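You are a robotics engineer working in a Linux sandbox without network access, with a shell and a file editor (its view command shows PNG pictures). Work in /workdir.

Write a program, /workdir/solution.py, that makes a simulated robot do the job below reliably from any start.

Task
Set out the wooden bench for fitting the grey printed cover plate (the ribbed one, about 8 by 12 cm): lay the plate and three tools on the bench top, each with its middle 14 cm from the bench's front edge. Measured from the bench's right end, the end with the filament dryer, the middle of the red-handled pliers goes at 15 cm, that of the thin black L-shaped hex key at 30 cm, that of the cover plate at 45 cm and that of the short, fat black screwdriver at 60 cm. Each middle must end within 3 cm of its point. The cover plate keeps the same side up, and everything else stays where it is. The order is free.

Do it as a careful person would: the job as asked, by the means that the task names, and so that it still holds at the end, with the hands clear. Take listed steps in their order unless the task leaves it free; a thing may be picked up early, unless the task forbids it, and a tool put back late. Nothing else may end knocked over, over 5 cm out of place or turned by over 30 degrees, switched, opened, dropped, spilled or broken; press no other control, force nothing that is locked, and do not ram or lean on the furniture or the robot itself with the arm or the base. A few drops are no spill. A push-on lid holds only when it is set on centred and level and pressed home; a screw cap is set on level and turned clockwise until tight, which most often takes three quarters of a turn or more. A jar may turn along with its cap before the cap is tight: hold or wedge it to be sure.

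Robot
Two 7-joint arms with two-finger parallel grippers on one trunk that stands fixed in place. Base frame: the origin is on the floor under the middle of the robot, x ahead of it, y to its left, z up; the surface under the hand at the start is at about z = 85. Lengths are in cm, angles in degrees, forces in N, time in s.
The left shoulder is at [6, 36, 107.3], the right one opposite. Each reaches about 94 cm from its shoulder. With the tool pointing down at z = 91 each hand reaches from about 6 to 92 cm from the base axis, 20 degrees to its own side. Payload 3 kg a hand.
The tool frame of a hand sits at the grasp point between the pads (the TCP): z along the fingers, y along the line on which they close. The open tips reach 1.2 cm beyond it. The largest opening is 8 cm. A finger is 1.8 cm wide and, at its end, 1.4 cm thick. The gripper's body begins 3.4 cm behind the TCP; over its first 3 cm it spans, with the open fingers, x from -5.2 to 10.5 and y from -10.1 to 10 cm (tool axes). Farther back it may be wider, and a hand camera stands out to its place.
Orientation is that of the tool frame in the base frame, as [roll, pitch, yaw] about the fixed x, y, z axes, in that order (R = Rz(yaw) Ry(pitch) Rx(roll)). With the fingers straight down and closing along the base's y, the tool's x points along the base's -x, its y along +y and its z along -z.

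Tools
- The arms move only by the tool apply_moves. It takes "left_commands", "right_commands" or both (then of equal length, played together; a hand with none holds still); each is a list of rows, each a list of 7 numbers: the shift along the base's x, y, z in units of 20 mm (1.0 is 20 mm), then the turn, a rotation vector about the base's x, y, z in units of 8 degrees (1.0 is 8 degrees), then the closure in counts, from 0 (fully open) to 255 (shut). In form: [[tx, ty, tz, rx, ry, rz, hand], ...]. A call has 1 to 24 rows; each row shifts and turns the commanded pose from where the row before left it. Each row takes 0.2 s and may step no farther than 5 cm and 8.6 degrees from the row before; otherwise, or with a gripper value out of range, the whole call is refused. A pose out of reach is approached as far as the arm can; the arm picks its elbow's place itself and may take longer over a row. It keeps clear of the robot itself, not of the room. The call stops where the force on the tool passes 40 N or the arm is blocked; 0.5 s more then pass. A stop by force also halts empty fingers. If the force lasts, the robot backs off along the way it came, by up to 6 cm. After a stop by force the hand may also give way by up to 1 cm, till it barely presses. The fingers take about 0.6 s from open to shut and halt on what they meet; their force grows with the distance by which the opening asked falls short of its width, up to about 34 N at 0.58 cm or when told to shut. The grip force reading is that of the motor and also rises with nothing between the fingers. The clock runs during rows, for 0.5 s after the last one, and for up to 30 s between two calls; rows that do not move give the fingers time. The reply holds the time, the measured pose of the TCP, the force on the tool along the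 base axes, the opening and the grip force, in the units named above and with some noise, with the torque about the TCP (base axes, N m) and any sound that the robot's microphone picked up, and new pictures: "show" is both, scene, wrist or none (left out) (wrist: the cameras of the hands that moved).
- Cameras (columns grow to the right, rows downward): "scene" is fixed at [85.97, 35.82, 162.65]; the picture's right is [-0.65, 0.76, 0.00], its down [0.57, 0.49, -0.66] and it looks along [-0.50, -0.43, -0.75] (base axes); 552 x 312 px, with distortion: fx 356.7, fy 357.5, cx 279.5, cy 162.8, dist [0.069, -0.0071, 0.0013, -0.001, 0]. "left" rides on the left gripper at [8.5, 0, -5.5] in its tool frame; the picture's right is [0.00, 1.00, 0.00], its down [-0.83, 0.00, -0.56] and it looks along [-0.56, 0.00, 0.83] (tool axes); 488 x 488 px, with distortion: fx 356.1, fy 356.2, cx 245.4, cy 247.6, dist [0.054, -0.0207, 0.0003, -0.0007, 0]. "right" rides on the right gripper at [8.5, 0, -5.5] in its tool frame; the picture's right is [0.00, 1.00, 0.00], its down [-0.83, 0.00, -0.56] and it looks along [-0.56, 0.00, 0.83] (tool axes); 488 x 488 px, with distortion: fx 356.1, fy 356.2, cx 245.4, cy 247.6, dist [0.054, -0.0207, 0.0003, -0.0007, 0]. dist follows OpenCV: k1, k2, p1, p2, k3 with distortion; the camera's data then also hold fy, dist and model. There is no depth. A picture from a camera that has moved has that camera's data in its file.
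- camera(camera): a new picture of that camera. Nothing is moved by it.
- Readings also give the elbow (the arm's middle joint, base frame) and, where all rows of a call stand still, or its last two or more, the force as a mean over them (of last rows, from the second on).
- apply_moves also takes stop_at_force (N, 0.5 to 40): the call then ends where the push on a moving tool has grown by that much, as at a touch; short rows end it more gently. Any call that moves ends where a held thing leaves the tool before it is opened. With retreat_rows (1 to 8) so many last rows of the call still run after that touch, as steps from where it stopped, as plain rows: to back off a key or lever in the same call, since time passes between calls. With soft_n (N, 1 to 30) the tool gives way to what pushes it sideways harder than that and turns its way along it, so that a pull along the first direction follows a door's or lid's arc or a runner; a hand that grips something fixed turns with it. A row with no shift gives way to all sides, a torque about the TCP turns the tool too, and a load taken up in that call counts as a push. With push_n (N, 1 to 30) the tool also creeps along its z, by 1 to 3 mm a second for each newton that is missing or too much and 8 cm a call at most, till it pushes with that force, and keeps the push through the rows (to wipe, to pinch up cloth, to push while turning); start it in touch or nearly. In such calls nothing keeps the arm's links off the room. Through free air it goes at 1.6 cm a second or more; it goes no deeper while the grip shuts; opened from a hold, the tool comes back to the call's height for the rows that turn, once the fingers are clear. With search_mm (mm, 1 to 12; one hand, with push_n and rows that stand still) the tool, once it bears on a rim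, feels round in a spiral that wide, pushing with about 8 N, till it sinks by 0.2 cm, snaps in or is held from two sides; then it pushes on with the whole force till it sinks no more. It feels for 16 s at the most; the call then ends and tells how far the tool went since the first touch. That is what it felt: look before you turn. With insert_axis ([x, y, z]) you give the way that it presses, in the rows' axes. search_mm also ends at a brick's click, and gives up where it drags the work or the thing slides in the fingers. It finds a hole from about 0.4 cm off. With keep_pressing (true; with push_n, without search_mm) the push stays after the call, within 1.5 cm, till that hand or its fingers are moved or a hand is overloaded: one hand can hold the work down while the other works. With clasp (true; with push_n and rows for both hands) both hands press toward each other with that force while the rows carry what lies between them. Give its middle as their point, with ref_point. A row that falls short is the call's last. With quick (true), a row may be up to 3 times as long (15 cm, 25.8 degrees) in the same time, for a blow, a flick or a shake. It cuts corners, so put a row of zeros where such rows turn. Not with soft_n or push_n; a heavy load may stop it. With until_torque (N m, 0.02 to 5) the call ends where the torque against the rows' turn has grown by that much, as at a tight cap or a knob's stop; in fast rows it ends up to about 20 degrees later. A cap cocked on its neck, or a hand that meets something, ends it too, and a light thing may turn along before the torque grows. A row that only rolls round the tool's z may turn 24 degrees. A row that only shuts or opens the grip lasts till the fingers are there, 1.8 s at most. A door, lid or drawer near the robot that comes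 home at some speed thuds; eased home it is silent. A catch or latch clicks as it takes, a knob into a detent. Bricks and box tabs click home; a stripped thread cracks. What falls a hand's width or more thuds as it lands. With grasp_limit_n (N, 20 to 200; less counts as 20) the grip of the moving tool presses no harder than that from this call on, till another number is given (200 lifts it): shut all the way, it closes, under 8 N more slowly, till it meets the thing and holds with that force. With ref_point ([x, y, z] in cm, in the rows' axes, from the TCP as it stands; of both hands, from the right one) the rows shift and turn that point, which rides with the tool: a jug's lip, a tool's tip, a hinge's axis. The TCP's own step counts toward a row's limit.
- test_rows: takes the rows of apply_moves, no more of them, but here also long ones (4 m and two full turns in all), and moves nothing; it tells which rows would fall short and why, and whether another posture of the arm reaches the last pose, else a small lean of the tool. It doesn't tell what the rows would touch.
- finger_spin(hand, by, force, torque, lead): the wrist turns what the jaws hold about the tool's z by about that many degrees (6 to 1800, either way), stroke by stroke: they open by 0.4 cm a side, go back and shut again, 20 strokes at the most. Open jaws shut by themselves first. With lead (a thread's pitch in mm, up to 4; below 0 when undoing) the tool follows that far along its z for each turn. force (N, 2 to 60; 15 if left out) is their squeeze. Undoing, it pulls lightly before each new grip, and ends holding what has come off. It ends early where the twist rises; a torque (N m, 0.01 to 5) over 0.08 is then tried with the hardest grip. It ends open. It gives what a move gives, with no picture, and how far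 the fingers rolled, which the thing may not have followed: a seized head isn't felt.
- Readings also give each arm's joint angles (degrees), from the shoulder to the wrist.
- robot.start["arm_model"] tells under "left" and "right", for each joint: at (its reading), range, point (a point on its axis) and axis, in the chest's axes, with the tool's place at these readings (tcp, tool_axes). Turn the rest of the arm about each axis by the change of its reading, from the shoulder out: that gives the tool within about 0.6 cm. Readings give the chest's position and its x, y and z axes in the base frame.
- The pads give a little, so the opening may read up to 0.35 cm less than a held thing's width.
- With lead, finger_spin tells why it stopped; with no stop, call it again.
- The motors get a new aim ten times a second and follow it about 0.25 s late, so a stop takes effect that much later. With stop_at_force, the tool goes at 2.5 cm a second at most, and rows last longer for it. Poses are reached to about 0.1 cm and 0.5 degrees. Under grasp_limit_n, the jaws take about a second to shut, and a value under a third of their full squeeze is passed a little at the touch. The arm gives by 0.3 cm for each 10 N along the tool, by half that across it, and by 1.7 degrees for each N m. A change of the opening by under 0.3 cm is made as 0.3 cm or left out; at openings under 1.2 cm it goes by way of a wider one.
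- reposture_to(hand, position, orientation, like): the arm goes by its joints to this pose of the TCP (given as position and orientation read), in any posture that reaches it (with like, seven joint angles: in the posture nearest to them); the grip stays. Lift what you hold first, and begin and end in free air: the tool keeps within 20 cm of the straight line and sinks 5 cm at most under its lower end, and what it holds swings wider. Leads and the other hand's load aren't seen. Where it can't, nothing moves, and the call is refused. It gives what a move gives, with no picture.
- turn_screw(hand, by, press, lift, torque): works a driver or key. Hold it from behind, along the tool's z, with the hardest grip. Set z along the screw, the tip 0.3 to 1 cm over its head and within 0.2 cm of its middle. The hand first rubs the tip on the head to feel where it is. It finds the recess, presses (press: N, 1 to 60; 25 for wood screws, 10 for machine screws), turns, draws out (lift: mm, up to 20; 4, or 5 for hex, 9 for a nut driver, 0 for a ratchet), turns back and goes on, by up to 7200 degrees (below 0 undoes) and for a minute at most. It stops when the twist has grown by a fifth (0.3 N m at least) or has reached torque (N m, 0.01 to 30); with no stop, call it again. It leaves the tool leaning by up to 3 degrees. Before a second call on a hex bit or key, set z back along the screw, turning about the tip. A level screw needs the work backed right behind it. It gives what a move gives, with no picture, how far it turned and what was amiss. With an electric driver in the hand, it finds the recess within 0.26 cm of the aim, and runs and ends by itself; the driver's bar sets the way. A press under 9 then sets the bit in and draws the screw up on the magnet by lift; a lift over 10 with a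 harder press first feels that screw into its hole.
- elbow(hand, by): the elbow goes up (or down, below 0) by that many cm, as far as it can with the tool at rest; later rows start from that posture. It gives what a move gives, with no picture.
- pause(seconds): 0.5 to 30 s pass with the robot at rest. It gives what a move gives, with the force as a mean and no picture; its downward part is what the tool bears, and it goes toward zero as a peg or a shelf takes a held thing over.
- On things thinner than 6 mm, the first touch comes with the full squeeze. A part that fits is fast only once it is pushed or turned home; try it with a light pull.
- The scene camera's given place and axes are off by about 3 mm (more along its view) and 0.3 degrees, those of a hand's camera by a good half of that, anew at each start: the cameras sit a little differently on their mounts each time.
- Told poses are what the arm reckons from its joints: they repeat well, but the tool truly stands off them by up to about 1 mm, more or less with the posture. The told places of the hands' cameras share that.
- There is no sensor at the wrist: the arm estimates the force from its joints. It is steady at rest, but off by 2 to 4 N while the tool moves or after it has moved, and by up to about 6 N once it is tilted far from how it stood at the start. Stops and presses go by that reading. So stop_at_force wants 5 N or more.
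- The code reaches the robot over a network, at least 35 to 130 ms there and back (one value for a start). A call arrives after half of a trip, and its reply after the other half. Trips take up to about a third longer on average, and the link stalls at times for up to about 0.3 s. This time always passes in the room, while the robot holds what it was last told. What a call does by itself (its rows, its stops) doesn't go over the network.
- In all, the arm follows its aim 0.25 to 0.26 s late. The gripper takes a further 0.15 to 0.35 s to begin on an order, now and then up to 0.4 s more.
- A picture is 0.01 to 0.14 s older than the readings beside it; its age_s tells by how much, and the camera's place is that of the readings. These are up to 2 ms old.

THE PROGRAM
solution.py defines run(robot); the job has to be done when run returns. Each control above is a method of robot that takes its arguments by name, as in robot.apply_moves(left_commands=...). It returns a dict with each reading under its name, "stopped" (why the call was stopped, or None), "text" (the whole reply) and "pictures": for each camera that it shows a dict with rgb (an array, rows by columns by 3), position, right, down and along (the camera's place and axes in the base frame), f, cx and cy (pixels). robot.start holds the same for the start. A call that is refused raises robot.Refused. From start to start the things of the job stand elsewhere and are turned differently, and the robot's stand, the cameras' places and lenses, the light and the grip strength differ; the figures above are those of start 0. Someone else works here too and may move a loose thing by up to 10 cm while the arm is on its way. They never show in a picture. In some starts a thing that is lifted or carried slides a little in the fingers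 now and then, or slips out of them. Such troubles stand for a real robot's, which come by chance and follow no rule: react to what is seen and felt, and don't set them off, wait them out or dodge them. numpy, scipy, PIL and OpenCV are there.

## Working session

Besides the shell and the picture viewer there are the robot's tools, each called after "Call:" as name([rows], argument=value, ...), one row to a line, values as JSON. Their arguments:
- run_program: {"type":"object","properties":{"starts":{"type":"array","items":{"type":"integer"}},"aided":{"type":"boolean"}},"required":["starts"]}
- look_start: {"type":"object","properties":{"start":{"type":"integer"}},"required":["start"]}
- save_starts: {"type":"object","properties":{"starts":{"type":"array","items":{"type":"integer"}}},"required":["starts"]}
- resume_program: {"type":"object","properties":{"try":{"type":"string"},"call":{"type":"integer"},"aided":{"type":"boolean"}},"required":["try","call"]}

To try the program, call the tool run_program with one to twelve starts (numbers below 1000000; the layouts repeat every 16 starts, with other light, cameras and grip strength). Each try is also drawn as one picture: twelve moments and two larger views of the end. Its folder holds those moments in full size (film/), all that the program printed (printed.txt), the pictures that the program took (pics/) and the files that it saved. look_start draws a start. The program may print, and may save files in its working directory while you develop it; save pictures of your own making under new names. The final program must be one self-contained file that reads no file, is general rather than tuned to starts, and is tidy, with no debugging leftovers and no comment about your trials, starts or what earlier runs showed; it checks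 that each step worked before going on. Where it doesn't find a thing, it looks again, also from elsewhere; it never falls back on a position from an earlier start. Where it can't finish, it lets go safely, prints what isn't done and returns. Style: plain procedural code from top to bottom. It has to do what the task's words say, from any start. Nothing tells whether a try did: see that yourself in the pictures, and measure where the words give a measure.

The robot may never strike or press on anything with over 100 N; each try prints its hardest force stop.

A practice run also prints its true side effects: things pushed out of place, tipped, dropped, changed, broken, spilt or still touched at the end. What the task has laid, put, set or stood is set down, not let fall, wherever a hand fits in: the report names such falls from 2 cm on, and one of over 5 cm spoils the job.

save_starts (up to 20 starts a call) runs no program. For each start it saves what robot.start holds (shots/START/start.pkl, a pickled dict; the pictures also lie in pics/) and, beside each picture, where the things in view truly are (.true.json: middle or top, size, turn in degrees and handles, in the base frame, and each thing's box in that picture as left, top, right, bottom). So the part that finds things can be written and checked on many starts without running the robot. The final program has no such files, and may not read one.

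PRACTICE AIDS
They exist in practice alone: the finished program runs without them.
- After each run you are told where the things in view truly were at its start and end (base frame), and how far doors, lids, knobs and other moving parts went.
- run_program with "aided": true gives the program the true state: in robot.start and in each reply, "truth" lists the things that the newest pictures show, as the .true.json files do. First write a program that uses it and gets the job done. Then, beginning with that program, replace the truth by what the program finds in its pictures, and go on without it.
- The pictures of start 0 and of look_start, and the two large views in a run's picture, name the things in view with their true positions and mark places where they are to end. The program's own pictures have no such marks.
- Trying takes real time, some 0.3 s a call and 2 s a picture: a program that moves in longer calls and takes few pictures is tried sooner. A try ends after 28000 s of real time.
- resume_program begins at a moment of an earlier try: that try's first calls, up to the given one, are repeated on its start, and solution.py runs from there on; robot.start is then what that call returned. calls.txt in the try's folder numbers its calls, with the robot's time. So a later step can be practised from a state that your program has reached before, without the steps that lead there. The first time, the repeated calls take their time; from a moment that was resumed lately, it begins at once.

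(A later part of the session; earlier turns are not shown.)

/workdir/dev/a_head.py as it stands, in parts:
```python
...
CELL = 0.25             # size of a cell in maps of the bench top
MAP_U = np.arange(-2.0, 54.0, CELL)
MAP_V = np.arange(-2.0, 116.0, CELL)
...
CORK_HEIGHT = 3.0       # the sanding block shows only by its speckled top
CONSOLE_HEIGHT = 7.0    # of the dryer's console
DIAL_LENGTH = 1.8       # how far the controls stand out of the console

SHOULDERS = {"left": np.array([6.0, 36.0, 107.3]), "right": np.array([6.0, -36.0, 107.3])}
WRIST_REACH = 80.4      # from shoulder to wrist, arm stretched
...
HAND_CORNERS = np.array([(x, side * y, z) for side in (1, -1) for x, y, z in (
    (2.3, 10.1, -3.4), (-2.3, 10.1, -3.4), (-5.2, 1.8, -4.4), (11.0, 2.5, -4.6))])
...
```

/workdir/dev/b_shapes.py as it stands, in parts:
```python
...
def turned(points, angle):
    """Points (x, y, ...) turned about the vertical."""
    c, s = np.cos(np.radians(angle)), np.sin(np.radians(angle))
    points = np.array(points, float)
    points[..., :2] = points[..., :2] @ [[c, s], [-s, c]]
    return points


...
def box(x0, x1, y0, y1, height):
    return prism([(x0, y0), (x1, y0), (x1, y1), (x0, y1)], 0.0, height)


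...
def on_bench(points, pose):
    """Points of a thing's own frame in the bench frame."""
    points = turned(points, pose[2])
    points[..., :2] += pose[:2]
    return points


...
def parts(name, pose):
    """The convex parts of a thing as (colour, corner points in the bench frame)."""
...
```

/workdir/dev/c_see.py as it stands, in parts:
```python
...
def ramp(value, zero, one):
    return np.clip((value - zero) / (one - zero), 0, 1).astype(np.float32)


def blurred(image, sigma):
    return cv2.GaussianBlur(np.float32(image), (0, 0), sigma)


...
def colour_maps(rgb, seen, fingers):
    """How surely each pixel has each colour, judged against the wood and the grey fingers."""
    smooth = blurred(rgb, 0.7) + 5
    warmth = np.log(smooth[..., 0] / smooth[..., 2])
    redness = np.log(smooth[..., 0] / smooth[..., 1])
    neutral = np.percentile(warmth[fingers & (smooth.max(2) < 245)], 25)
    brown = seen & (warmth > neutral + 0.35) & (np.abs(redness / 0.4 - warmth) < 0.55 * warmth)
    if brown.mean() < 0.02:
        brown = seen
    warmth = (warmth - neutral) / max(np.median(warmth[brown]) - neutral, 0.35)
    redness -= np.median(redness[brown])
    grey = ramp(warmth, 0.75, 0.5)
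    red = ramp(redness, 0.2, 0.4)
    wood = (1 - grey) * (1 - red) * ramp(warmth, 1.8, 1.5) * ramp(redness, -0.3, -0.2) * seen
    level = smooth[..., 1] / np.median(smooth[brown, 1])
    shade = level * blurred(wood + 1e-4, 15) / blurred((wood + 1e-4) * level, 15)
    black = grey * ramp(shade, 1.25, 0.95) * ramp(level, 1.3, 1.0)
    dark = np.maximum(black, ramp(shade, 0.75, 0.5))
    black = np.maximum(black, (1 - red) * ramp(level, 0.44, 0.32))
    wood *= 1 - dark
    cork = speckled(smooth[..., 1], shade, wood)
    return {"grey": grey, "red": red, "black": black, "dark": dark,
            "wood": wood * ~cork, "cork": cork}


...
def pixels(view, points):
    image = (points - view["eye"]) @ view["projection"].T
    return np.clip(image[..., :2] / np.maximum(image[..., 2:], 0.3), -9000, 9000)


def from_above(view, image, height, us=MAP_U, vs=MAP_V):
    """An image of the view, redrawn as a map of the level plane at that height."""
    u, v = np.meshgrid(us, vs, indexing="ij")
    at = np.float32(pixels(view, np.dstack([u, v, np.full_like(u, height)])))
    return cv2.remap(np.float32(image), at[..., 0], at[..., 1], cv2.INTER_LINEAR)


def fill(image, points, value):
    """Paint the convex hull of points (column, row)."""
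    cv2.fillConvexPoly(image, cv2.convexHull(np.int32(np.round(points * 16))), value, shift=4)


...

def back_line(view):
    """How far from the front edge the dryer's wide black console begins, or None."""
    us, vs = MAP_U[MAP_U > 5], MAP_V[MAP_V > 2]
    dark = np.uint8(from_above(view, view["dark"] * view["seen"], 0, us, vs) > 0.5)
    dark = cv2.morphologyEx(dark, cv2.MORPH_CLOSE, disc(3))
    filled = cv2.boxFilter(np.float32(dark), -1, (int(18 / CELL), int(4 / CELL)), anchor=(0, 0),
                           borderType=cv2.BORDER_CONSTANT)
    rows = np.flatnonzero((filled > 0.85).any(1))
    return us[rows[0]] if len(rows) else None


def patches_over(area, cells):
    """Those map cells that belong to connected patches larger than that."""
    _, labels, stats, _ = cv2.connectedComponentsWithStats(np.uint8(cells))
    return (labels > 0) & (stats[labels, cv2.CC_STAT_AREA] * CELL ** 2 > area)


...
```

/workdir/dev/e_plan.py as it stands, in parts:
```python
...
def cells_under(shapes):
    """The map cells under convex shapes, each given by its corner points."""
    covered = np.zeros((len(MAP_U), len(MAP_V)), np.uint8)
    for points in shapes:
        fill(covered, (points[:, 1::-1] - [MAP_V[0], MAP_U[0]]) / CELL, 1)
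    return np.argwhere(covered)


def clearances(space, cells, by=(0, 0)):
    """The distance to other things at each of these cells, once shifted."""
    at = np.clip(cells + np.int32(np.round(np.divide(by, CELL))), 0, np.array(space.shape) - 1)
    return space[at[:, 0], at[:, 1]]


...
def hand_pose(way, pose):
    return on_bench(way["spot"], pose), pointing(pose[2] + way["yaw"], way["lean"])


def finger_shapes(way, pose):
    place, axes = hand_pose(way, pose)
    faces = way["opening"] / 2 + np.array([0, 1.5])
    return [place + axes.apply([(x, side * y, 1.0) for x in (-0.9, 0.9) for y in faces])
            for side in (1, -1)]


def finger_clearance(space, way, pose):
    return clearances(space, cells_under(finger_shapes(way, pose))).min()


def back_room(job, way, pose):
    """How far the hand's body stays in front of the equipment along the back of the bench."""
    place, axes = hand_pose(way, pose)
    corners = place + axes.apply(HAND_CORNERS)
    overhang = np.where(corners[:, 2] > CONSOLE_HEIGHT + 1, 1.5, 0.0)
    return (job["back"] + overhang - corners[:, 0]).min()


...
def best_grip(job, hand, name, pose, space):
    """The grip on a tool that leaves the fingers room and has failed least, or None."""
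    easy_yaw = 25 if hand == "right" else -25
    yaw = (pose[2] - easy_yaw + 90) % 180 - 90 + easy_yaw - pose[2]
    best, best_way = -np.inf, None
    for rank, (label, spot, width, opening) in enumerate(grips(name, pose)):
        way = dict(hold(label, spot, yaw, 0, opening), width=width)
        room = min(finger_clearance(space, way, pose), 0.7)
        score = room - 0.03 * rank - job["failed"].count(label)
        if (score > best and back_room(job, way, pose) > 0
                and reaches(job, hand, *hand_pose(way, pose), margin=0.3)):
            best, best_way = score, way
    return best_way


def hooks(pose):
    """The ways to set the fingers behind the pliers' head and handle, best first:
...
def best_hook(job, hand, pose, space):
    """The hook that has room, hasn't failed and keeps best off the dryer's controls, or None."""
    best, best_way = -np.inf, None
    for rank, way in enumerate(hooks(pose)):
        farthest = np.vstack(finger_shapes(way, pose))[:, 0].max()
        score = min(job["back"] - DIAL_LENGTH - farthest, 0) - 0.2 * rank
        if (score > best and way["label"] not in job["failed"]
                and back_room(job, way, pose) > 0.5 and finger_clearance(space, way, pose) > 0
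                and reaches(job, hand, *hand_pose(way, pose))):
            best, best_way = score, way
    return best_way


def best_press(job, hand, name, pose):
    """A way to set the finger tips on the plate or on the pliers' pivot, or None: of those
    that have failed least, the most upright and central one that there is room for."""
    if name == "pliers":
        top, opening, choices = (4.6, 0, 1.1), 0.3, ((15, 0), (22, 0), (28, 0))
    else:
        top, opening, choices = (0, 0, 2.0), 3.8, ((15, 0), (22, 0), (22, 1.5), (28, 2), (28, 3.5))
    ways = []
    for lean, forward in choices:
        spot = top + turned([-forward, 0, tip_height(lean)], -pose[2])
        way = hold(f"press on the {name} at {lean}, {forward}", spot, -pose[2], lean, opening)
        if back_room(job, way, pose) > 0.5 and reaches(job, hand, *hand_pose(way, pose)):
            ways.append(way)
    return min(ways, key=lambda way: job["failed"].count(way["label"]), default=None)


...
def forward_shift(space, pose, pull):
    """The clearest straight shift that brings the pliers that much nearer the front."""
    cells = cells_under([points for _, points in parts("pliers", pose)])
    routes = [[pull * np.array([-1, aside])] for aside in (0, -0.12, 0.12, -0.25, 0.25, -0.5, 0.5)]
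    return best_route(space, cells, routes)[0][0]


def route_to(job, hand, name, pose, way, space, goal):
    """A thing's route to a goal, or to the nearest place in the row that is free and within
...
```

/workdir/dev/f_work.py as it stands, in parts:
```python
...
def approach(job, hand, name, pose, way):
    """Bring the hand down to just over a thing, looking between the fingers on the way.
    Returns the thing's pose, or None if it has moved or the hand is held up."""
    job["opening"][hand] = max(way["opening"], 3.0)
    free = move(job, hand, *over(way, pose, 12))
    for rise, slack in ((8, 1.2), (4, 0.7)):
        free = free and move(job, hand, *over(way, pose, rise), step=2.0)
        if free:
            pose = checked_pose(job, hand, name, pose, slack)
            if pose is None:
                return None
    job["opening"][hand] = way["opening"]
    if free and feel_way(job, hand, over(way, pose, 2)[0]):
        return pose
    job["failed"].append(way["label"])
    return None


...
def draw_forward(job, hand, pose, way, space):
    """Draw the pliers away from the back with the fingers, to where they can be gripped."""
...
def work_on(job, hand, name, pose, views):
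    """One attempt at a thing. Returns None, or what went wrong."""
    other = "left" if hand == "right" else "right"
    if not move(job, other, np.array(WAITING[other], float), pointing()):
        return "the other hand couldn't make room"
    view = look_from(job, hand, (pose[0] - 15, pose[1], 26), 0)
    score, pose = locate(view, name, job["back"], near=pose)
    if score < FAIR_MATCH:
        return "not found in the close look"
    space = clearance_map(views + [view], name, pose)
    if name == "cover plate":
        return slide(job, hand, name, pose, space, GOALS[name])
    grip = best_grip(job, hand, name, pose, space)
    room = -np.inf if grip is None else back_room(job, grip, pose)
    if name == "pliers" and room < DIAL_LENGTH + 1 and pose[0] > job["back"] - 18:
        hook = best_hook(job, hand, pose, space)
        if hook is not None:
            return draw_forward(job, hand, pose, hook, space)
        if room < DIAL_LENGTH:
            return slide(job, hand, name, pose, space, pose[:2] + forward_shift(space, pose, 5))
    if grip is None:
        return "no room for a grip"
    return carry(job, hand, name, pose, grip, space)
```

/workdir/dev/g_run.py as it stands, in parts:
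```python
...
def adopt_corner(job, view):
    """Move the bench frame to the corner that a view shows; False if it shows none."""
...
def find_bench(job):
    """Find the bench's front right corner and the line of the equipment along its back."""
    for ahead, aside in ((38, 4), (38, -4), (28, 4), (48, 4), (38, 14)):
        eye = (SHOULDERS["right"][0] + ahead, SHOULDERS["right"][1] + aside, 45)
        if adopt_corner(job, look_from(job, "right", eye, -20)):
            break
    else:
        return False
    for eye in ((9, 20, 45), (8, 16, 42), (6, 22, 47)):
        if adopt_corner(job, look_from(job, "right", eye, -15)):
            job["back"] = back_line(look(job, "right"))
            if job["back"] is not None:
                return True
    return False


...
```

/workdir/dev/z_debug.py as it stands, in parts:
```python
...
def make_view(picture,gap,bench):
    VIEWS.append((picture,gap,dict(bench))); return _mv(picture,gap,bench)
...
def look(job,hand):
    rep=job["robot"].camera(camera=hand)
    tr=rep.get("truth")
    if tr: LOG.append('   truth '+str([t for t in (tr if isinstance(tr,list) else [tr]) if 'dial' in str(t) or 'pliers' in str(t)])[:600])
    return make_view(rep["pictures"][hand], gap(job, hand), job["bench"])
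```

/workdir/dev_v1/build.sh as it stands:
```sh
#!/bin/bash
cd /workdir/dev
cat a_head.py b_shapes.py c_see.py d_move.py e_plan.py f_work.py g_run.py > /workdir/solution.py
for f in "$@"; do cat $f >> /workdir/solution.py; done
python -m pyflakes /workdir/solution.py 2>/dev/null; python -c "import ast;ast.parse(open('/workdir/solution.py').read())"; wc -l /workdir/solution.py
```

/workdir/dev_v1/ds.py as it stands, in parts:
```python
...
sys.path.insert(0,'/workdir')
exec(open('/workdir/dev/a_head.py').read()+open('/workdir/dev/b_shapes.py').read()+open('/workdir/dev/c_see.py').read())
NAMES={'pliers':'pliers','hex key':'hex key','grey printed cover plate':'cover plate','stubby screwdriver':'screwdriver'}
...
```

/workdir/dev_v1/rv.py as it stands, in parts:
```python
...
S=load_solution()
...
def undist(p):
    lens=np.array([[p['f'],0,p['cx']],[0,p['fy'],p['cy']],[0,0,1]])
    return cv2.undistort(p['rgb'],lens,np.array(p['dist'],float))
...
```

View /workdir/viz/m66.png

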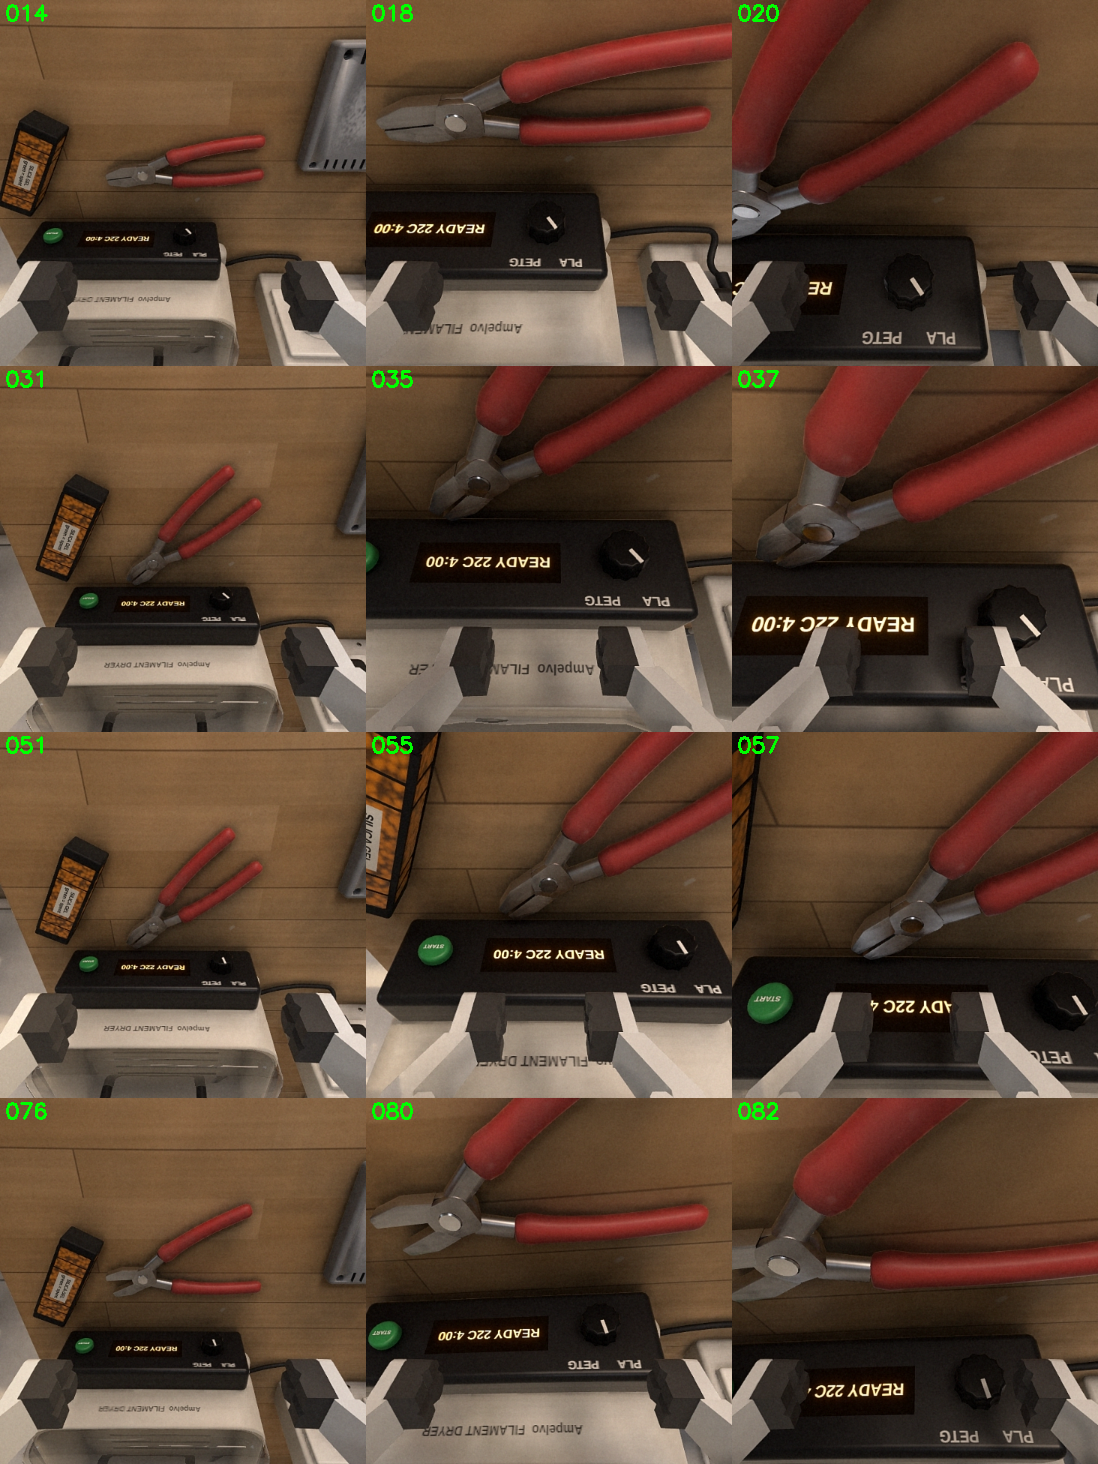

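```bash
cd /workdir; cat dev/t_back.py; echo ------; cat dev/t_hook.py; echo ------; cat dev/rv.py; echo -----; cat dev/z_force.py; echo ------; cat dev/t_plan.py; echo; grep -h find_bench runs/*/log.txt | sed 's/.*back//' | sort | uniq -c; python - <<'E'
import json,glob
seen=set()
for f in sorted(glob.glob('/workdir/shots/0/pics/*true.json')):
    for t in json.load(open(f))['things']:
        if 'dryer' in t['name'] and t['name'] not in seen: seen.add(t['name']); print(t)
E
cat runs/021_start66/pics/037_right.json
```

```text
from ds import *
ims=[]
us=np.arange(32,54,.1); vs=np.arange(0,45,.1)
for s,P in sets():
    if s not in ('008_start29','008_start8','007_start3','008_start10'): continue
    n,p,m=P[1]; v=view_of(p,m)
    im=np.dstack([from_above(v,v['rgb'][...,k]*(130/np.median(v['rgb'][...,1])),0,us,vs) for k in range(3)])
    mp=np.dstack([from_above(v,v[k]*255,0,us,vs) for k in ('wood','dark','grey')])
    r=np.uint8(np.clip(np.hstack([im,mp]),0,255)); 
    for u in (40,43): r[int((u-32)*10),::4]=255
    ims.append(r)
cv2.imwrite('/workdir/viz/o.png',np.vstack(ims)[...,::-1])
------
from rv import *
for d in sorted(glob.glob('/workdir/runs/01[0-478]*')):
    V=run_views(d) if '018' not in d else None
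    if V is None: continue
    L=open(d+'/log.txt').read(); back=float(re.search(r'back ([\d.]+)',L)[1])
    m=re.search(r'\[match\] #(\d+) h2\d pliers (\[.*\]) fit',L); i=int(m[1]); pose=np.array(eval(m[2]))
    job={'bench':V[i][2],'back':back,'failed':[]}
    space=S.clearance_map([S.make_view(*V[k]) for k in (i-2,i-1,i)],'pliers',pose)
    w=S.best_hook(job,'right',pose,space)
    if pose[0]>31.5 or w is None or w['label']!='wide hook': print(d.split('/')[-1],pose[:2],back,w and (w['label'],w['lean'],round(S.back_room(job,w,pose),1),S.finger_clearance(space,w,pose).round(1)))
pose=np.array([31.94, 22.8, 256.71, 17.48]); w=S.best_hook(job,'right',pose,space); print(w, [f[:,:2].max(0).round(1) for f in S.finger_shapes(w,pose)])
------
# load the views of a traced run
import pickle,glob,sys,re,numpy as np,cv2,types
def load_solution():
    m=types.ModuleType('s'); src=''.join(open('/workdir/dev/'+f).read() for f in 'a_head.py b_shapes.py c_see.py d_move.py e_plan.py f_work.py g_run.py'.split())
    exec(compile(src,'sol','exec'),m.__dict__); return m
S=load_solution()
def run_views(d):
    V=pickle.load(open(d+'/views.pkl','rb'))
    fs=sorted(f for f in glob.glob(d+'/pics/*.png') if not f.split('/')[-1].startswith('000_'))
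    assert len(fs)==len(V),(len(fs),len(V))
    return [(dict(p,rgb=cv2.imread(f)[...,::-1].copy()),g,b) for (p,g,b),f in zip(V,fs)]
def undist(p):
    lens=np.array([[p['f'],0,p['cx']],[0,p['fy'],p['cy']],[0,0,1]])
    return cv2.undistort(p['rgb'],lens,np.array(p['dist'],float))
def overlay(p,view,name,poses,zoom=2,crop=True):
    im=cv2.resize(undist(p)[...,::-1],None,fx=zoom,fy=zoom,interpolation=cv2.INTER_CUBIC)
    allp=[]
    for pose,c in zip(poses,[(0,255,0),(255,0,255),(255,255,0)]):
        for _,pts in S.parts(name,np.array(pose,float)):
            q=np.int32((S.pixels(view,pts)+.5)*zoom); allp.append(q)
            cv2.polylines(im,[cv2.convexHull(q)],True,c,1)
    if crop:
        c=np.clip(np.vstack(allp).mean(0).astype(int),300,im.shape[0]-300)
        im=im[c[1]-200:c[1]+200,c[0]-300:c[0]+300]
    return im
-----
_bg=best_grip
def best_grip(job,hand,name,pose,space):
    if name=='screwdriver' and not job.get('forced'):
        job['forced']=1; keep=job['failed grips']; job['failed grips']=[(name,x) for x in (-2.5,-2.0,-3.1)]*3
        r=_bg(job,hand,name,pose,space); job['failed grips']=keep; return r
    return _bg(job,hand,name,pose,space)
------
from rv import *
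rng=np.random.default_rng(0)
N=int(sys.argv[1])
for d in sorted(sum([glob.glob(f'/workdir/runs/{a}*') for a in sys.argv[2:]],[])):
    V=run_views(d); L=open(d+'/log.txt').read()
    back=float(re.search(r'back ([\d.]+)',L)[1]); done=set(); out=[]
    for m in re.finditer(r'\[match\] #(\d+) h2\d ([a-z ]+) (\[.*\]) fit',L):
        i,name,pose0=int(m[1]),m[2],np.array(eval(m[3]))
        if name in done: continue
        done.add(name)
        job={'bench':V[i][2],'back':back,'failed':[]}
        space=S.clearance_map([S.make_view(*V[k]) for k in (i-2,i-1,i)],name,pose0)
        n=0; bad=[]
        for _ in range(N*6):
            if n>=N: break
            r,a=rng.uniform(4,10),rng.uniform(0,6.283)
            pose=pose0+[r*np.cos(a),r*np.sin(a),rng.uniform(-10,10),0]
            if name=='pliers' and rng.random()<.7: pose[2:]+=[rng.uniform(-20,10),25]
            cells=S.cells_under([p for _,p in S.parts(name,pose)])
            if S.clearances(space,cells).min()<.3 or pose[0]<5: continue
            n+=1; hand=S.nearer_hand(job,name,pose); why=None
            if name=='cover plate':
                way=S.best_press(job,hand,name,pose)
                if way is None: why='nopress'
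                else:
                    route,ov=S.route_to(job,hand,name,pose,way,space,S.GOALS[name])
                    if route is None or ov>3: why='noroute'
                    elif ov>0: why=f'ov{ov:.1f}'
            else:
                way=S.best_grip(job,hand,name,pose,space)
                if name=='pliers' and (way is None or S.back_room(job,way,pose)<3) and pose[0]>back-18:
                    way=S.best_hook(job,hand,pose,space)
                    if way is None:
                        way=S.best_press(job,hand,name,pose)
                        if way is None: why='nopress'
                        else:
                            route,ov=S.route_to(job,hand,name,pose,way,space,pose[:2]+S.forward_shift(space,pose,5)); why='press' if route is not None and ov<=3 else 'pressnoroute'
                elif way is None: why='nogrip'
                else:
                    route,ov=S.route_to(job,hand,name,pose,way,space,S.GOALS[name])
                    c=S.finger_clearance(space,way,pose)
                    if route is None: why='noroute'
                    elif ov>=.5: why=f'high{ov:.1f}'
                    elif c==0: why='finger0'
                    elif name=='screwdriver' and way['width']<1: why='shaft'
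            if why and why not in ('press','shaft'): bad.append(f"{why}@{pose[0]:.0f},{pose[1]:.0f}")
        out.append(f"   {name} from {pose0[:2].round(0)} {len(bad)}/{n} "+' '.join(bad))
    print(d.split('/')[-1],'front',round(V[-1][2]['origin'][0])); print('\n'.join(out),flush=True)

      8  40.0
     12  40.25
     16  40.5
      2  40.75
      1  41.0
{"position": [72.93, -24.24, 91.61], "right": [-0.0045, 1.0, -0.0024], "down": [0.4667, 0.0042, 0.8844], "along": [0.8844, 0.0029, -0.4667], "f": 356.1, "cx": 245.4, "cy": 247.6, "fy": 356.2, "dist": [0.054, -0.0207, 0.0003, -0.0007, 0], "model": "radial", "age_s": 0.136}
```

```bash
cd /workdir; python - <<'E'
import json,glob
seen=set()
for f in sorted(glob.glob('/workdir/shots/*/pics/*true.json')):
    for t in json.load(open(f))['things']:
        if 'dryer' in t['name'] and t['name'] not in seen: seen.add(t['name']); print(f.split('/')[3],t)
E
cat > dev/t_face.py <<'E'
from rv import *
import json
bench={'origin':np.array([45.,-44.,85.]),'yaw':0.}
def pic(d,n):
    p=json.load(open(f'{d}/pics/{n}.json')); p['rgb']=cv2.imread(f'{d}/pics/{n}.png')[...,::-1].copy(); return p
d='/workdir/runs/021_start66'
rows=[]
for n in ('005_right','031_right','055_right','057_right'):
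    p=pic(d,n); v=S.make_view(p,8,bench); rgb=undist(p); row=[]
    for u in (38.6,40.0):
        vs=np.arange(3,31,.05); hs=np.arange(9,-1,-.05)
        V,H=np.meshgrid(vs,hs); at=np.float32(S.pixels(v,np.dstack([np.full_like(V,u),V,H])))
        im=cv2.remap(rgb,at[...,0],at[...,1],cv2.INTER_LINEAR); im=np.uint8(255*(im/255)**.5)
        for vv in range(5,31,5): im[::4,int((vv-3)*20)]=(0,255,255)
        for hh in (0,2.5,5,7): im[int((9-hh)*20),::4]=(0,255,255)
        row.append(im)
    rows.append(np.hstack(row))
cv2.imwrite('/workdir/viz/o.png',np.vstack(rows)[...,::-1])
E
cd dev; python t_face.py
```

```text
1 {'name': 'dryer start key', 'centre': [84.6, -40.0, 88.8], 'handles': [[84.3, -40.0, 88.8]], 'moves': 'slides', 'axis': [1.0, 0.0, 0.0], 'now': -0.0, 'shut_open': [0.0, 0.3]}
1 {'name': 'dryer dial', 'centre': [84.4, -25.0, 88.7], 'handles': [[84.2, -25.0, 88.7]], 'moves': 'turns', 'axis': [1.0, 0.0, 0.0], 'pivot': [85.1, -25.0, 88.7], 'now': -35.0, 'shut_open': [-35.0, 35.0]}
1009 {'name': 'filament dryer plug', 'centre': [94.7, -9.0, 92.5], 'size': [3.6, 4.0, 4.3], 'yaw': -90.0, 'tilt': 90, 'foot_top_z': [90.5, 94.5], 'box': [3, 463, 40, 499]}
1012 {'name': 'dryer lid', 'centre': [85.6, -27.1, 98.2], 'handles': [[76.5, -27.1, 101.4]], 'moves': 'turns', 'axis': [0.0, 1.0, 0.01], 'pivot': [98.8, -27.1, 96.5], 'now': -0.0, 'shut_open': [0.0, 100.0]}
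```

View /workdir/viz/o.png

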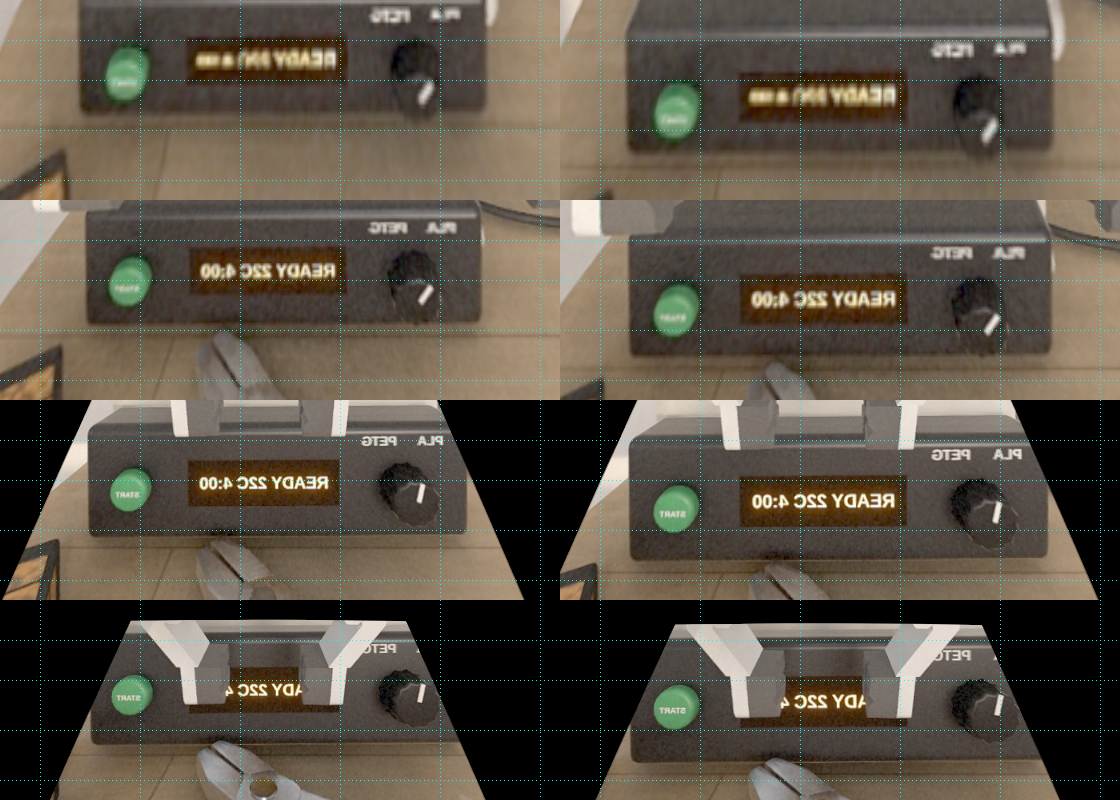

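```bash
cd /workdir/dev; mkdir -p ../dev_v2; cp *.py build.sh ../dev_v2/
python - <<'E'
import re
p='/workdir/dev/c_see.py'; s=open(p).read()
s=s.replace('''    return {"grey": grey, "red": red, "black": black, "dark": dark,
            "wood": wood * ~cork, "cork": cork}''','''    return {"grey": grey, "red": red, "green": ramp(redness, -0.7, -0.9), "black": black,
            "dark": dark, "wood": wood * ~cork, "cork": cork}''')
s=s.replace('''def patches_over(''','''def start_key(view):
    """Where the dryer's start key is, a green spot on its black console, or None."""
    green, dark = (from_above(view, view[colour] * view["seen"], KEY_HEIGHT)
                   for colour in ("green", "dark"))
    score = blurred(green, 0.7 / CELL) * (blurred(dark, 2 / CELL) > 0.4) * (MAP_V < 40)
    i, j = np.unravel_index(score.argmax(), score.shape)
    return np.array([MAP_U[i], MAP_V[j]]) if score[i, j] > 0.3 else None


def patches_over(''')
open(p,'w').write(s)
p='/workdir/dev/a_head.py'; s=open(p).read()
s=s.replace("DIAL_LENGTH =","KEY_HEIGHT = 3.8\nDIAL_LENGTH =")
open(p,'w').write(s)
E
cat > t_key.py <<'E'
from rv import *
import json,os
def pic(d,n):
    p=json.load(open(f'{d}/pics/{n}.json')); p['rgb']=cv2.imread(f'{d}/pics/{n}.png')[...,::-1].copy(); return p
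out=[]
for d in sorted(glob.glob('/workdir/runs/0*')):
    if int(d.split('/')[-1][:3])<9 or not os.path.exists(d+'/pics/005_right.json') or not os.path.exists(d+'/pics/004_right.json'): continue
    p=pic(d,'005_right')
    if abs(p['position'][2]-130)>1: continue
    job={'bench':{'origin':np.array([p['position'][0]-9,p['position'][1]-20,85.]),'yaw':0.}}
    if not S.adopt_corner(job,S.make_view(pic(d,'004_right'),8,job['bench'])): print(d,'nocorner'); continue
    v=S.make_view(p,8,job['bench'])
    green, dark = (S.from_above(v, v[c] * v["seen"], S.KEY_HEIGHT) for c in ("green", "dark"))
    g=S.blurred(green,.7/S.CELL)*(S.MAP_V<40); i,j=np.unravel_index(g.argmax(),g.shape)
    k=S.start_key(v); out.append([*(k if k is not None else (np.nan,)*2),g[i,j],S.blurred(dark,8)[i,j],S.back_line(v) or np.nan])
    g[max(i-12,0):i+12,max(j-12,0):j+12]=0; out[-1].append(g.max())
    if k is None or abs(k[0]-39.5)>.4 or abs(k[1]-9)>.4 or out[-1][2]<.5 or out[-1][3]<.5 or g.max()>.1: print(d,np.round(out[-1],2))
out=np.array(out); print(len(out)); print(np.nanmin(out,0).round(2),np.nanmean(out,0).round(2),np.nanmax(out,0).round(2),np.nanstd(out,0).round(2),sep='\n')
E
python t_key.py
```

```text
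/workdir/runs/010_start0 [40.    8.75  0.6   0.61 40.5   0.  ]
/workdir/runs/010_start7 [40.5   9.    0.63  0.61 41.    0.  ]
/workdir/runs/011_start18 [40.    8.75  0.57  0.61 40.5   0.  ]
/workdir/runs/011_start22 [40.    9.    0.55  0.61 40.5   0.  ]
/workdir/runs/011_start25 [40.    8.5   0.52  0.61 40.5   0.  ]
/workdir/runs/011_start26 [39.5   8.5   0.52  0.61 40.    0.  ]
/workdir/runs/011_start27 [39.75  8.75  0.45  0.65 40.    0.  ]
/workdir/runs/011_start29 [40.5   9.    0.56  0.65 40.75  0.  ]
/workdir/runs/011_start31 [40.    9.    0.55  0.62 40.5   0.  ]
/workdir/runs/012_start21 [40.    9.    0.54  0.64 40.5   0.  ]
/workdir/runs/012_start23 [40.    8.75  0.51  0.62 40.5   0.  ]
/workdir/runs/012_start24 [40.25  8.75  0.57  0.66 40.5   0.  ]
/workdir/runs/013_start33 [40.    9.    0.54  0.61 40.5   0.  ]
/workdir/runs/013_start35 [40.    8.75  0.56  0.64 40.5   0.  ]
/workdir/runs/014_start44 [39.75  8.5   0.57  0.61 40.25  0.  ]
/workdir/runs/015_start49 [40.    8.75  0.54  0.63 40.5   0.  ]
/workdir/runs/015_start50 [40.    8.75  0.58  0.63 40.5   0.  ]
/workdir/runs/015_start53 [40.    8.5   0.59  0.63 40.5   0.  ]
/workdir/runs/015_start54 [40.    8.75  0.52  0.63 40.5   0.  ]
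/workdir/runs/015_start55 [40.25  8.75  0.54  0.66 40.5   0.  ]
/workdir/runs/015_start56 [40.    9.    0.53  0.64 40.25  0.  ]
/workdir/runs/015_start57 [40.    8.5   0.52  0.61 40.5   0.  ]
/workdir/runs/015_start58 [40.25  8.75  0.55  0.63 40.75  0.  ]
/workdir/runs/017_start55 [40.25  8.75  0.54  0.66 40.5   0.  ]
/workdir/runs/020_start1005 [40.    8.75  0.58  0.59 40.5   0.  ]
/workdir/runs/020_start51 [40.    8.75  0.55  0.61 40.5   0.  ]
/workdir/runs/020_start55 [40.    9.    0.57  0.63 40.5   0.  ]
/workdir/runs/021_start60 [40.    9.    0.53  0.63 40.25  0.  ]
/workdir/runs/021_start63 [40.25  9.    0.56  0.64 40.5   0.  ]
/workdir/runs/021_start64 [40.    8.75  0.52  0.65 40.5   0.  ]
/workdir/runs/021_start65 [40.    9.    0.55  0.64 40.5   0.  ]
/workdir/runs/021_start66 [40.    8.75  0.54  0.63 40.5   0.  ]
/workdir/runs/021_start67 [40.25  9.    0.56  0.64 40.75  0.  ]
/workdir/runs/021_start70 [40.    8.75  0.5   0.62 40.5   0.  ]
/workdir/runs/022_start66 [40.    8.75  0.58  0.64 40.25  0.  ]
58
[39.5   8.5   0.45  0.59 40.    0.  ]
[39.92  8.8   0.55  0.63 40.35  0.  ]
[4.05e+01 9.00e+00 6.30e-01 6.60e-01 4.10e+01 1.00e-02]
[0.21 0.15 0.03 0.01 0.23 0.  ]
```

```bash
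cd /workdir/dev; python - <<'E'
s=open('t_key.py').read()
s=s.replace("    g[max(i-12,0)","    o=job['bench']['origin']; tr=np.array([round(o[0]/5)*5, round((o[1]+44)/5)*5-44]); out[-1]+= list((S.turned([*k,0],job['bench']['yaw'])+o)[:2]-tr)+[S.turned([out[-1][4],17,0],job['bench']['yaw'])[0]+o[0]-tr[0]]\n    g[max(i-12,0)")
s=s.replace("if k is None or abs","if k is None and abs").replace(" or abs(k[1]-9)>.4 or out[-1][2]<.5 or out[-1][3]<.5 or g.max()>.1","")
s="import numpy as np; np.set_printoptions(suppress=True)\n"+s
open('t_key.py','w').write(s)
E
python t_key.py
```

```text
58
[39.5   8.5   0.45  0.59 40.   39.33  8.41 39.59  0.  ]
[39.92  8.8   0.55  0.63 40.35 39.9   8.82 40.34  0.  ]
[40.5   9.    0.63  0.66 41.   40.3   9.16 40.75  0.01]
[0.21 0.15 0.03 0.01 0.23 0.22 0.19 0.25 0.  ]
```

```bash
cd /workdir/dev; python - <<'E'
import re
def sub(f,a,b):
    p='/workdir/dev/'+f; s=open(p).read(); assert s.count(a)==1,(f,a,s.count(a)); open(p,'w').write(s.replace(a,b))
sub('a_head.py','''CONSOLE_HEIGHT = 7.0    # of the dryer's console
KEY_HEIGHT = 3.8
DIAL_LENGTH = 1.8       # how far the controls stand out of the console
''','''
# The dryer's console. Its face, its start key and its dial are each given by how far their
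# middle lies to the left of the key, how wide they are and how far they stand out.
CONSOLE_HEIGHT = 7.0
KEY_HEIGHT = 3.8
CONSOLE_PARTS = [(8.2, 21.0, -0.5), (0.0, 2.2, 0.7), (15.2, 3.0, 1.5)]
MARGIN = 0.4            # least room between the hand and the equipment
''')
s=open('c_see.py').read()
i,j=s.index('def back_line'),s.index('def start_key')
open('c_see.py','w').write(s[:i]+s[j:])
sub('g_run.py','''            job["back"] = back_line(look(job, "right"))
            if job["back"] is not None:
                return True''','''            job["start key"] = start_key(look(job, "right"))
            if job["start key"] is not None:
                job["back"] = job["start key"][0]
                return True''')
sub('g_run.py','''"""Find the bench's front right corner and the line of the equipment along its back."""''','''"""Find the bench's front right corner, and the dryer, which stands out farthest at the back."""''')
sub('e_plan.py','''    """How far the hand's body stays in front of the equipment along the back of the bench."""
    place, axes = hand_pose(way, pose)
    corners = place + axes.apply(HAND_CORNERS)
    overhang = np.where(corners[:, 2] > CONSOLE_HEIGHT + 1, 1.5, 0.0)
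    return (job["back"] + overhang - corners[:, 0]).min()
''','''    """How far the hand stays from the equipment at the back and from the dryer's controls."""
    place, axes = hand_pose(way, pose)
    body = place + axes.apply(HAND_CORNERS)
    overhang = np.where(body[:, 2] > CONSOLE_HEIGHT + 1, 2.0, 0.0)
    rooms = [job["back"] + overhang - body[:, 0]]
    low_parts = finger_shapes(way, pose) + ([body] if way["lean"] == 0 else [])
    u, v = (CELL * cells_under(low_parts) + [MAP_U[0], MAP_V[0]] - job["start key"]).T
    for left, width, length in CONSOLE_PARTS:
        rooms.append(np.maximum(-length - u, np.abs(v - left) - width / 2))
    return np.concatenate(rooms).min()
''')
sub('e_plan.py','''back_room(job, way, pose) > 0
''','''back_room(job, way, pose) > MARGIN
''')
sub('e_plan.py','''    """The hook that has room, hasn't failed and keeps best off the dryer's controls, or None."""
    best, best_way = -np.inf, None
    for rank, way in enumerate(hooks(pose)):
        farthest = np.vstack(finger_shapes(way, pose))[:, 0].max()
        score = min(job["back"] - DIAL_LENGTH - farthest, 0) - 0.2 * rank
        if (score > best and way["label"] not in job["failed"]
                and back_room(job, way, pose) > 0.5 and finger_clearance(space, way, pose) > 0
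''','''    """The hook that hasn't failed and has the most room, or None."""
    best, best_way = -np.inf, None
    for rank, way in enumerate(hooks(pose)):
        room = back_room(job, way, pose)
        score = min(room, 1.8) - 0.2 * rank
        if (score > best and room > MARGIN and way["label"] not in job["failed"]
                and finger_clearance(space, way, pose) > 0
''')
sub('e_plan.py','back_room(job, way, pose) > 0.5 and reaches','back_room(job, way, pose) > MARGIN and reaches')
sub('f_work.py','''    room = -np.inf if grip is None else back_room(job, grip, pose)
    if name == "pliers" and room < DIAL_LENGTH + 1 and pose[0] > job["back"] - 18:
        hook = best_hook(job, hand, pose, space)
        if hook is not None:
            return draw_forward(job, hand, pose, hook, space)
        if room < DIAL_LENGTH:
''','''    cramped = grip is None or back_room(job, grip, pose) < 1.0
    if name == "pliers" and cramped and pose[0] > job["back"] - 18:
        hook = best_hook(job, hand, pose, space)
        if hook is not None:
            return draw_forward(job, hand, pose, hook, space)
        if grip is None:
''')
sub('f_work.py','''            if pose is None:
                return None
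    job["opening"][hand] = way["opening"]
''','''            if pose is None:
                return None
            free = back_room(job, way, pose) > MARGIN / 2
    job["opening"][hand] = way["opening"]
''')
sub('f_work.py','''Returns the thing's pose, or None if it has moved or the hand is held up."""''','''Returns the thing's pose, or None if it has moved or the hand's way isn't free."""''')
E
cat > t_enum.py <<'E'
from rv import *
import collections
# plan for many poses of the pliers near the console, on a made-up clutter map
U,V=np.meshgrid(S.MAP_U,S.MAP_V,indexing='ij')
clut=np.zeros(U.shape,np.uint8)
def put(pts): S.fill(clut,(np.array(pts)[:,1::-1]-[S.MAP_V[0],S.MAP_U[0]])/S.CELL,1)
put(S.on_bench(S.box(-4.6,4.6,-2,2,3),np.array([32,8,-30.])))
put(S.on_bench(S.box(-4.8,4.8,-3,3,3),np.array([34,50,-5.])))
put(S.on_bench(S.box(-6,6,-4,4,3),np.array([31,40,0.])))
put([(40.4,6.5),(40.4,27.5),(54,27.5),(54,6.5)])
space=cv2.distanceTransform(1-clut,cv2.DIST_L2,5)*S.CELL
def choose(job,pose):
    g=S.best_grip(job,'right','pliers',pose,space)
    if (g is None or S.back_room(job,g,pose)<1) and pose[0]>job['back']-18:
        h=S.best_hook(job,'right',pose,space)
        if h: return h['label']
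        if g is None:
            w=S.best_press(job,'right','pliers',pose)
            if w is None: return 'NONE'
            r,ov=S.route_to(job,'right','pliers',pose,w,space,pose[:2]+S.forward_shift(space,pose,5))
            return 'press' if r is not None and ov<=3 else 'NOROUTE'
    return g['label'].split(' at')[0] if g else 'NONE'
if __name__=='__main__':
  rng=np.random.default_rng(0)
  for front in (45,50):
    job={'bench':{'origin':np.array([front,-49.,85]),'yaw':0.},'back':39.9,'start key':np.array([39.9,8.8]),'failed':[]}
    C=collections.Counter(); bad=[]; n=0
    while n<500:
        r,a=rng.uniform(3,10),rng.uniform(0,6.283)
        pose=np.array([rng.uniform(28,34.6)+r*np.cos(a),rng.uniform(22.5,25.5)+r*np.sin(a),-80+rng.uniform(-45,45),rng.choice([0,0,10,25])])
        pts=[p for _,p in S.parts('pliers',pose)]
        if S.clearances(space,S.cells_under(pts)).min()<.2 or np.vstack(pts)[:,0].max()>40: continue
        n+=1; c=choose(job,pose); C[c]+=1
        if c in('NONE','NOROUTE','press'): bad.append((c,*pose.round(0).astype(int).tolist()))
    print(front,dict(C)); print(sorted(bad)[:45])
  for front in (30,45,50):
    job['bench']['origin'][0]=front
    for back in (39.35,39.9,40.3):
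        job['back']=job['start key'][0]=back
        print(front,back,[[choose(job,np.array([u,v,-80.,0]))[:4] for v in (22,23,24.5,25.5)] for u in (28.5,32,34,34.8)])
E
python t_enum.py
```

```text
45 {'wide hook': 117, 'head': 19, 'handles': 262, 'square hook': 26, 'NONE': 5, 'press': 71}
[('NONE', 35, 26, -64, 0), ('NONE', 35, 27, -62, 0), ('NONE', 36, 26, -65, 0), ('NONE', 36, 29, -74, 25), ('NONE', 37, 27, -89, 0), ('press', 32, 19, -39, 0), ('press', 32, 21, -89, 25), ('press', 32, 21, -36, 0), ('press', 32, 21, -36, 25), ('press', 32, 22, -116, 10), ('press', 32, 22, -87, 25), ('press', 32, 24, -41, 0), ('press', 32, 25, -46, 25), ('press', 32, 25, -42, 10), ('press', 32, 26, -108, 10), ('press', 32, 26, -103, 10), ('press', 33, 18, -50, 0), ('press', 33, 19, -42, 0), ('press', 33, 20, -49, 25), ('press', 33, 22, -108, 0), ('press', 33, 23, -112, 10), ('press', 33, 23, -89, 10), ('press', 33, 23, -55, 0), ('press', 33, 25, -103, 25), ('press', 33, 26, -103, 0), ('press', 33, 27, -97, 25), ('press', 33, 27, -95, 25), ('press', 33, 27, -66, 10), ('press', 33, 27, -50, 10), ('press', 33, 28, -45, 0), ('press', 34, 17, -50, 0), ('press', 34, 18, -51, 0), ('press', 34, 19, -59, 0), ('press', 34, 20, -102, 0), ('press', 34, 20, -51, 0), ('press', 34, 20, -49, 10), ('press', 34, 21, -52, 0), ('press', 34, 22, -115, 0), ('press', 34, 22, -85, 0), ('press', 34, 23, -97, 10), ('press', 34, 24, -75, 25), ('press', 34, 27, -104, 0), ('press', 34, 27, -65, 25), ('press', 34, 27, -51, 10), ('press', 35, 15, -61, 10)]
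50 {'handles': 260, 'wide hook': 113, 'press': 87, 'head': 8, 'NONE': 5, 'square hook': 27}
[('NONE', 36, 26, -71, 0), ('NONE', 36, 27, -81, 10), ('NONE', 37, 27, -91, 0), ('NONE', 37, 27, -86, 0), ('NONE', 37, 27, -84, 0), ('press', 32, 18, -46, 25), ('press', 32, 18, -45, 0), ('press', 32, 19, -48, 25), ('press', 32, 19, -44, 10), ('press', 32, 20, -36, 25), ('press', 32, 22, -113, 10), ('press', 32, 24, -110, 25), ('press', 32, 25, -103, 25), ('press', 32, 25, -46, 10), ('press', 32, 25, -37, 0), ('press', 32, 26, -56, 0), ('press', 32, 26, -51, 25), ('press', 32, 26, -36, 10), ('press', 32, 27, -110, 0), ('press', 33, 17, -43, 10), ('press', 33, 20, -71, 25), ('press', 33, 20, -47, 0), ('press', 33, 20, -40, 25), ('press', 33, 21, -113, 0), ('press', 33, 21, -93, 10), ('press', 33, 21, -74, 25), ('press', 33, 21, -49, 25), ('press', 33, 22, -123, 0), ('press', 33, 22, -76, 25), ('press', 33, 22, -48, 10), ('press', 33, 23, -101, 25), ('press', 33, 24, -92, 10), ('press', 33, 25, -41, 0), ('press', 33, 26, -90, 25), ('press', 33, 26, -66, 25), ('press', 33, 26, -56, 0), ('press', 33, 26, -53, 10), ('press', 33, 26, -49, 0), ('press', 33, 27, -51, 0), ('press', 33, 27, -43, 0), ('press', 34, 16, -61, 0), ('press', 34, 16, -50, 0), ('press', 34, 16, -46, 0), ('press', 34, 17, -51, 0), ('press', 34, 18, -55, 0)]
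30 39.35 [['wide', 'wide', 'wide', 'wide'], ['wide', 'wide', 'wide', 'wide'], ['wide', 'wide', 'wide', 'wide'], ['wide', 'wide', 'wide', 'wide']]
30 39.9 [['wide', 'wide', 'wide', 'wide'], ['wide', 'wide', 'wide', 'wide'], ['wide', 'wide', 'wide', 'wide'], ['wide', 'wide', 'wide', 'wide']]
30 40.3 [['wide', 'wide', 'wide', 'wide'], ['wide', 'wide', 'wide', 'wide'], ['wide', 'wide', 'wide', 'wide'], ['wide', 'wide', 'wide', 'wide']]
45 39.35 [['wide', 'wide', 'wide', 'wide'], ['wide', 'wide', 'wide', 'wide'], ['wide', 'wide', 'wide', 'wide'], ['wide', 'wide', 'wide', 'wide']]
45 39.9 [['wide', 'wide', 'wide', 'wide'], ['wide', 'wide', 'wide', 'wide'], ['wide', 'wide', 'wide', 'wide'], ['wide', 'wide', 'wide', 'wide']]
45 40.3 [['wide', 'wide', 'wide', 'wide'], ['wide', 'wide', 'wide', 'wide'], ['wide', 'wide', 'wide', 'wide'], ['wide', 'wide', 'wide', 'wide']]
50 39.35 [['wide', 'wide', 'wide', 'wide'], ['wide', 'wide', 'wide', 'wide'], ['wide', 'wide', 'wide', 'wide'], ['wide', 'wide', 'wide', 'wide']]
50 39.9 [['wide', 'wide', 'wide', 'wide'], ['wide', 'wide', 'wide', 'wide'], ['wide', 'wide', 'wide', 'wide'], ['wide', 'wide', 'wide', 'wide']]
50 40.3 [['wide', 'wide', 'wide', 'wide'], ['wide', 'wide', 'wide', 'wide'], ['wide', 'wide', 'wide', 'wide'], ['wide', 'wide', 'wide', 'wide']]
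```

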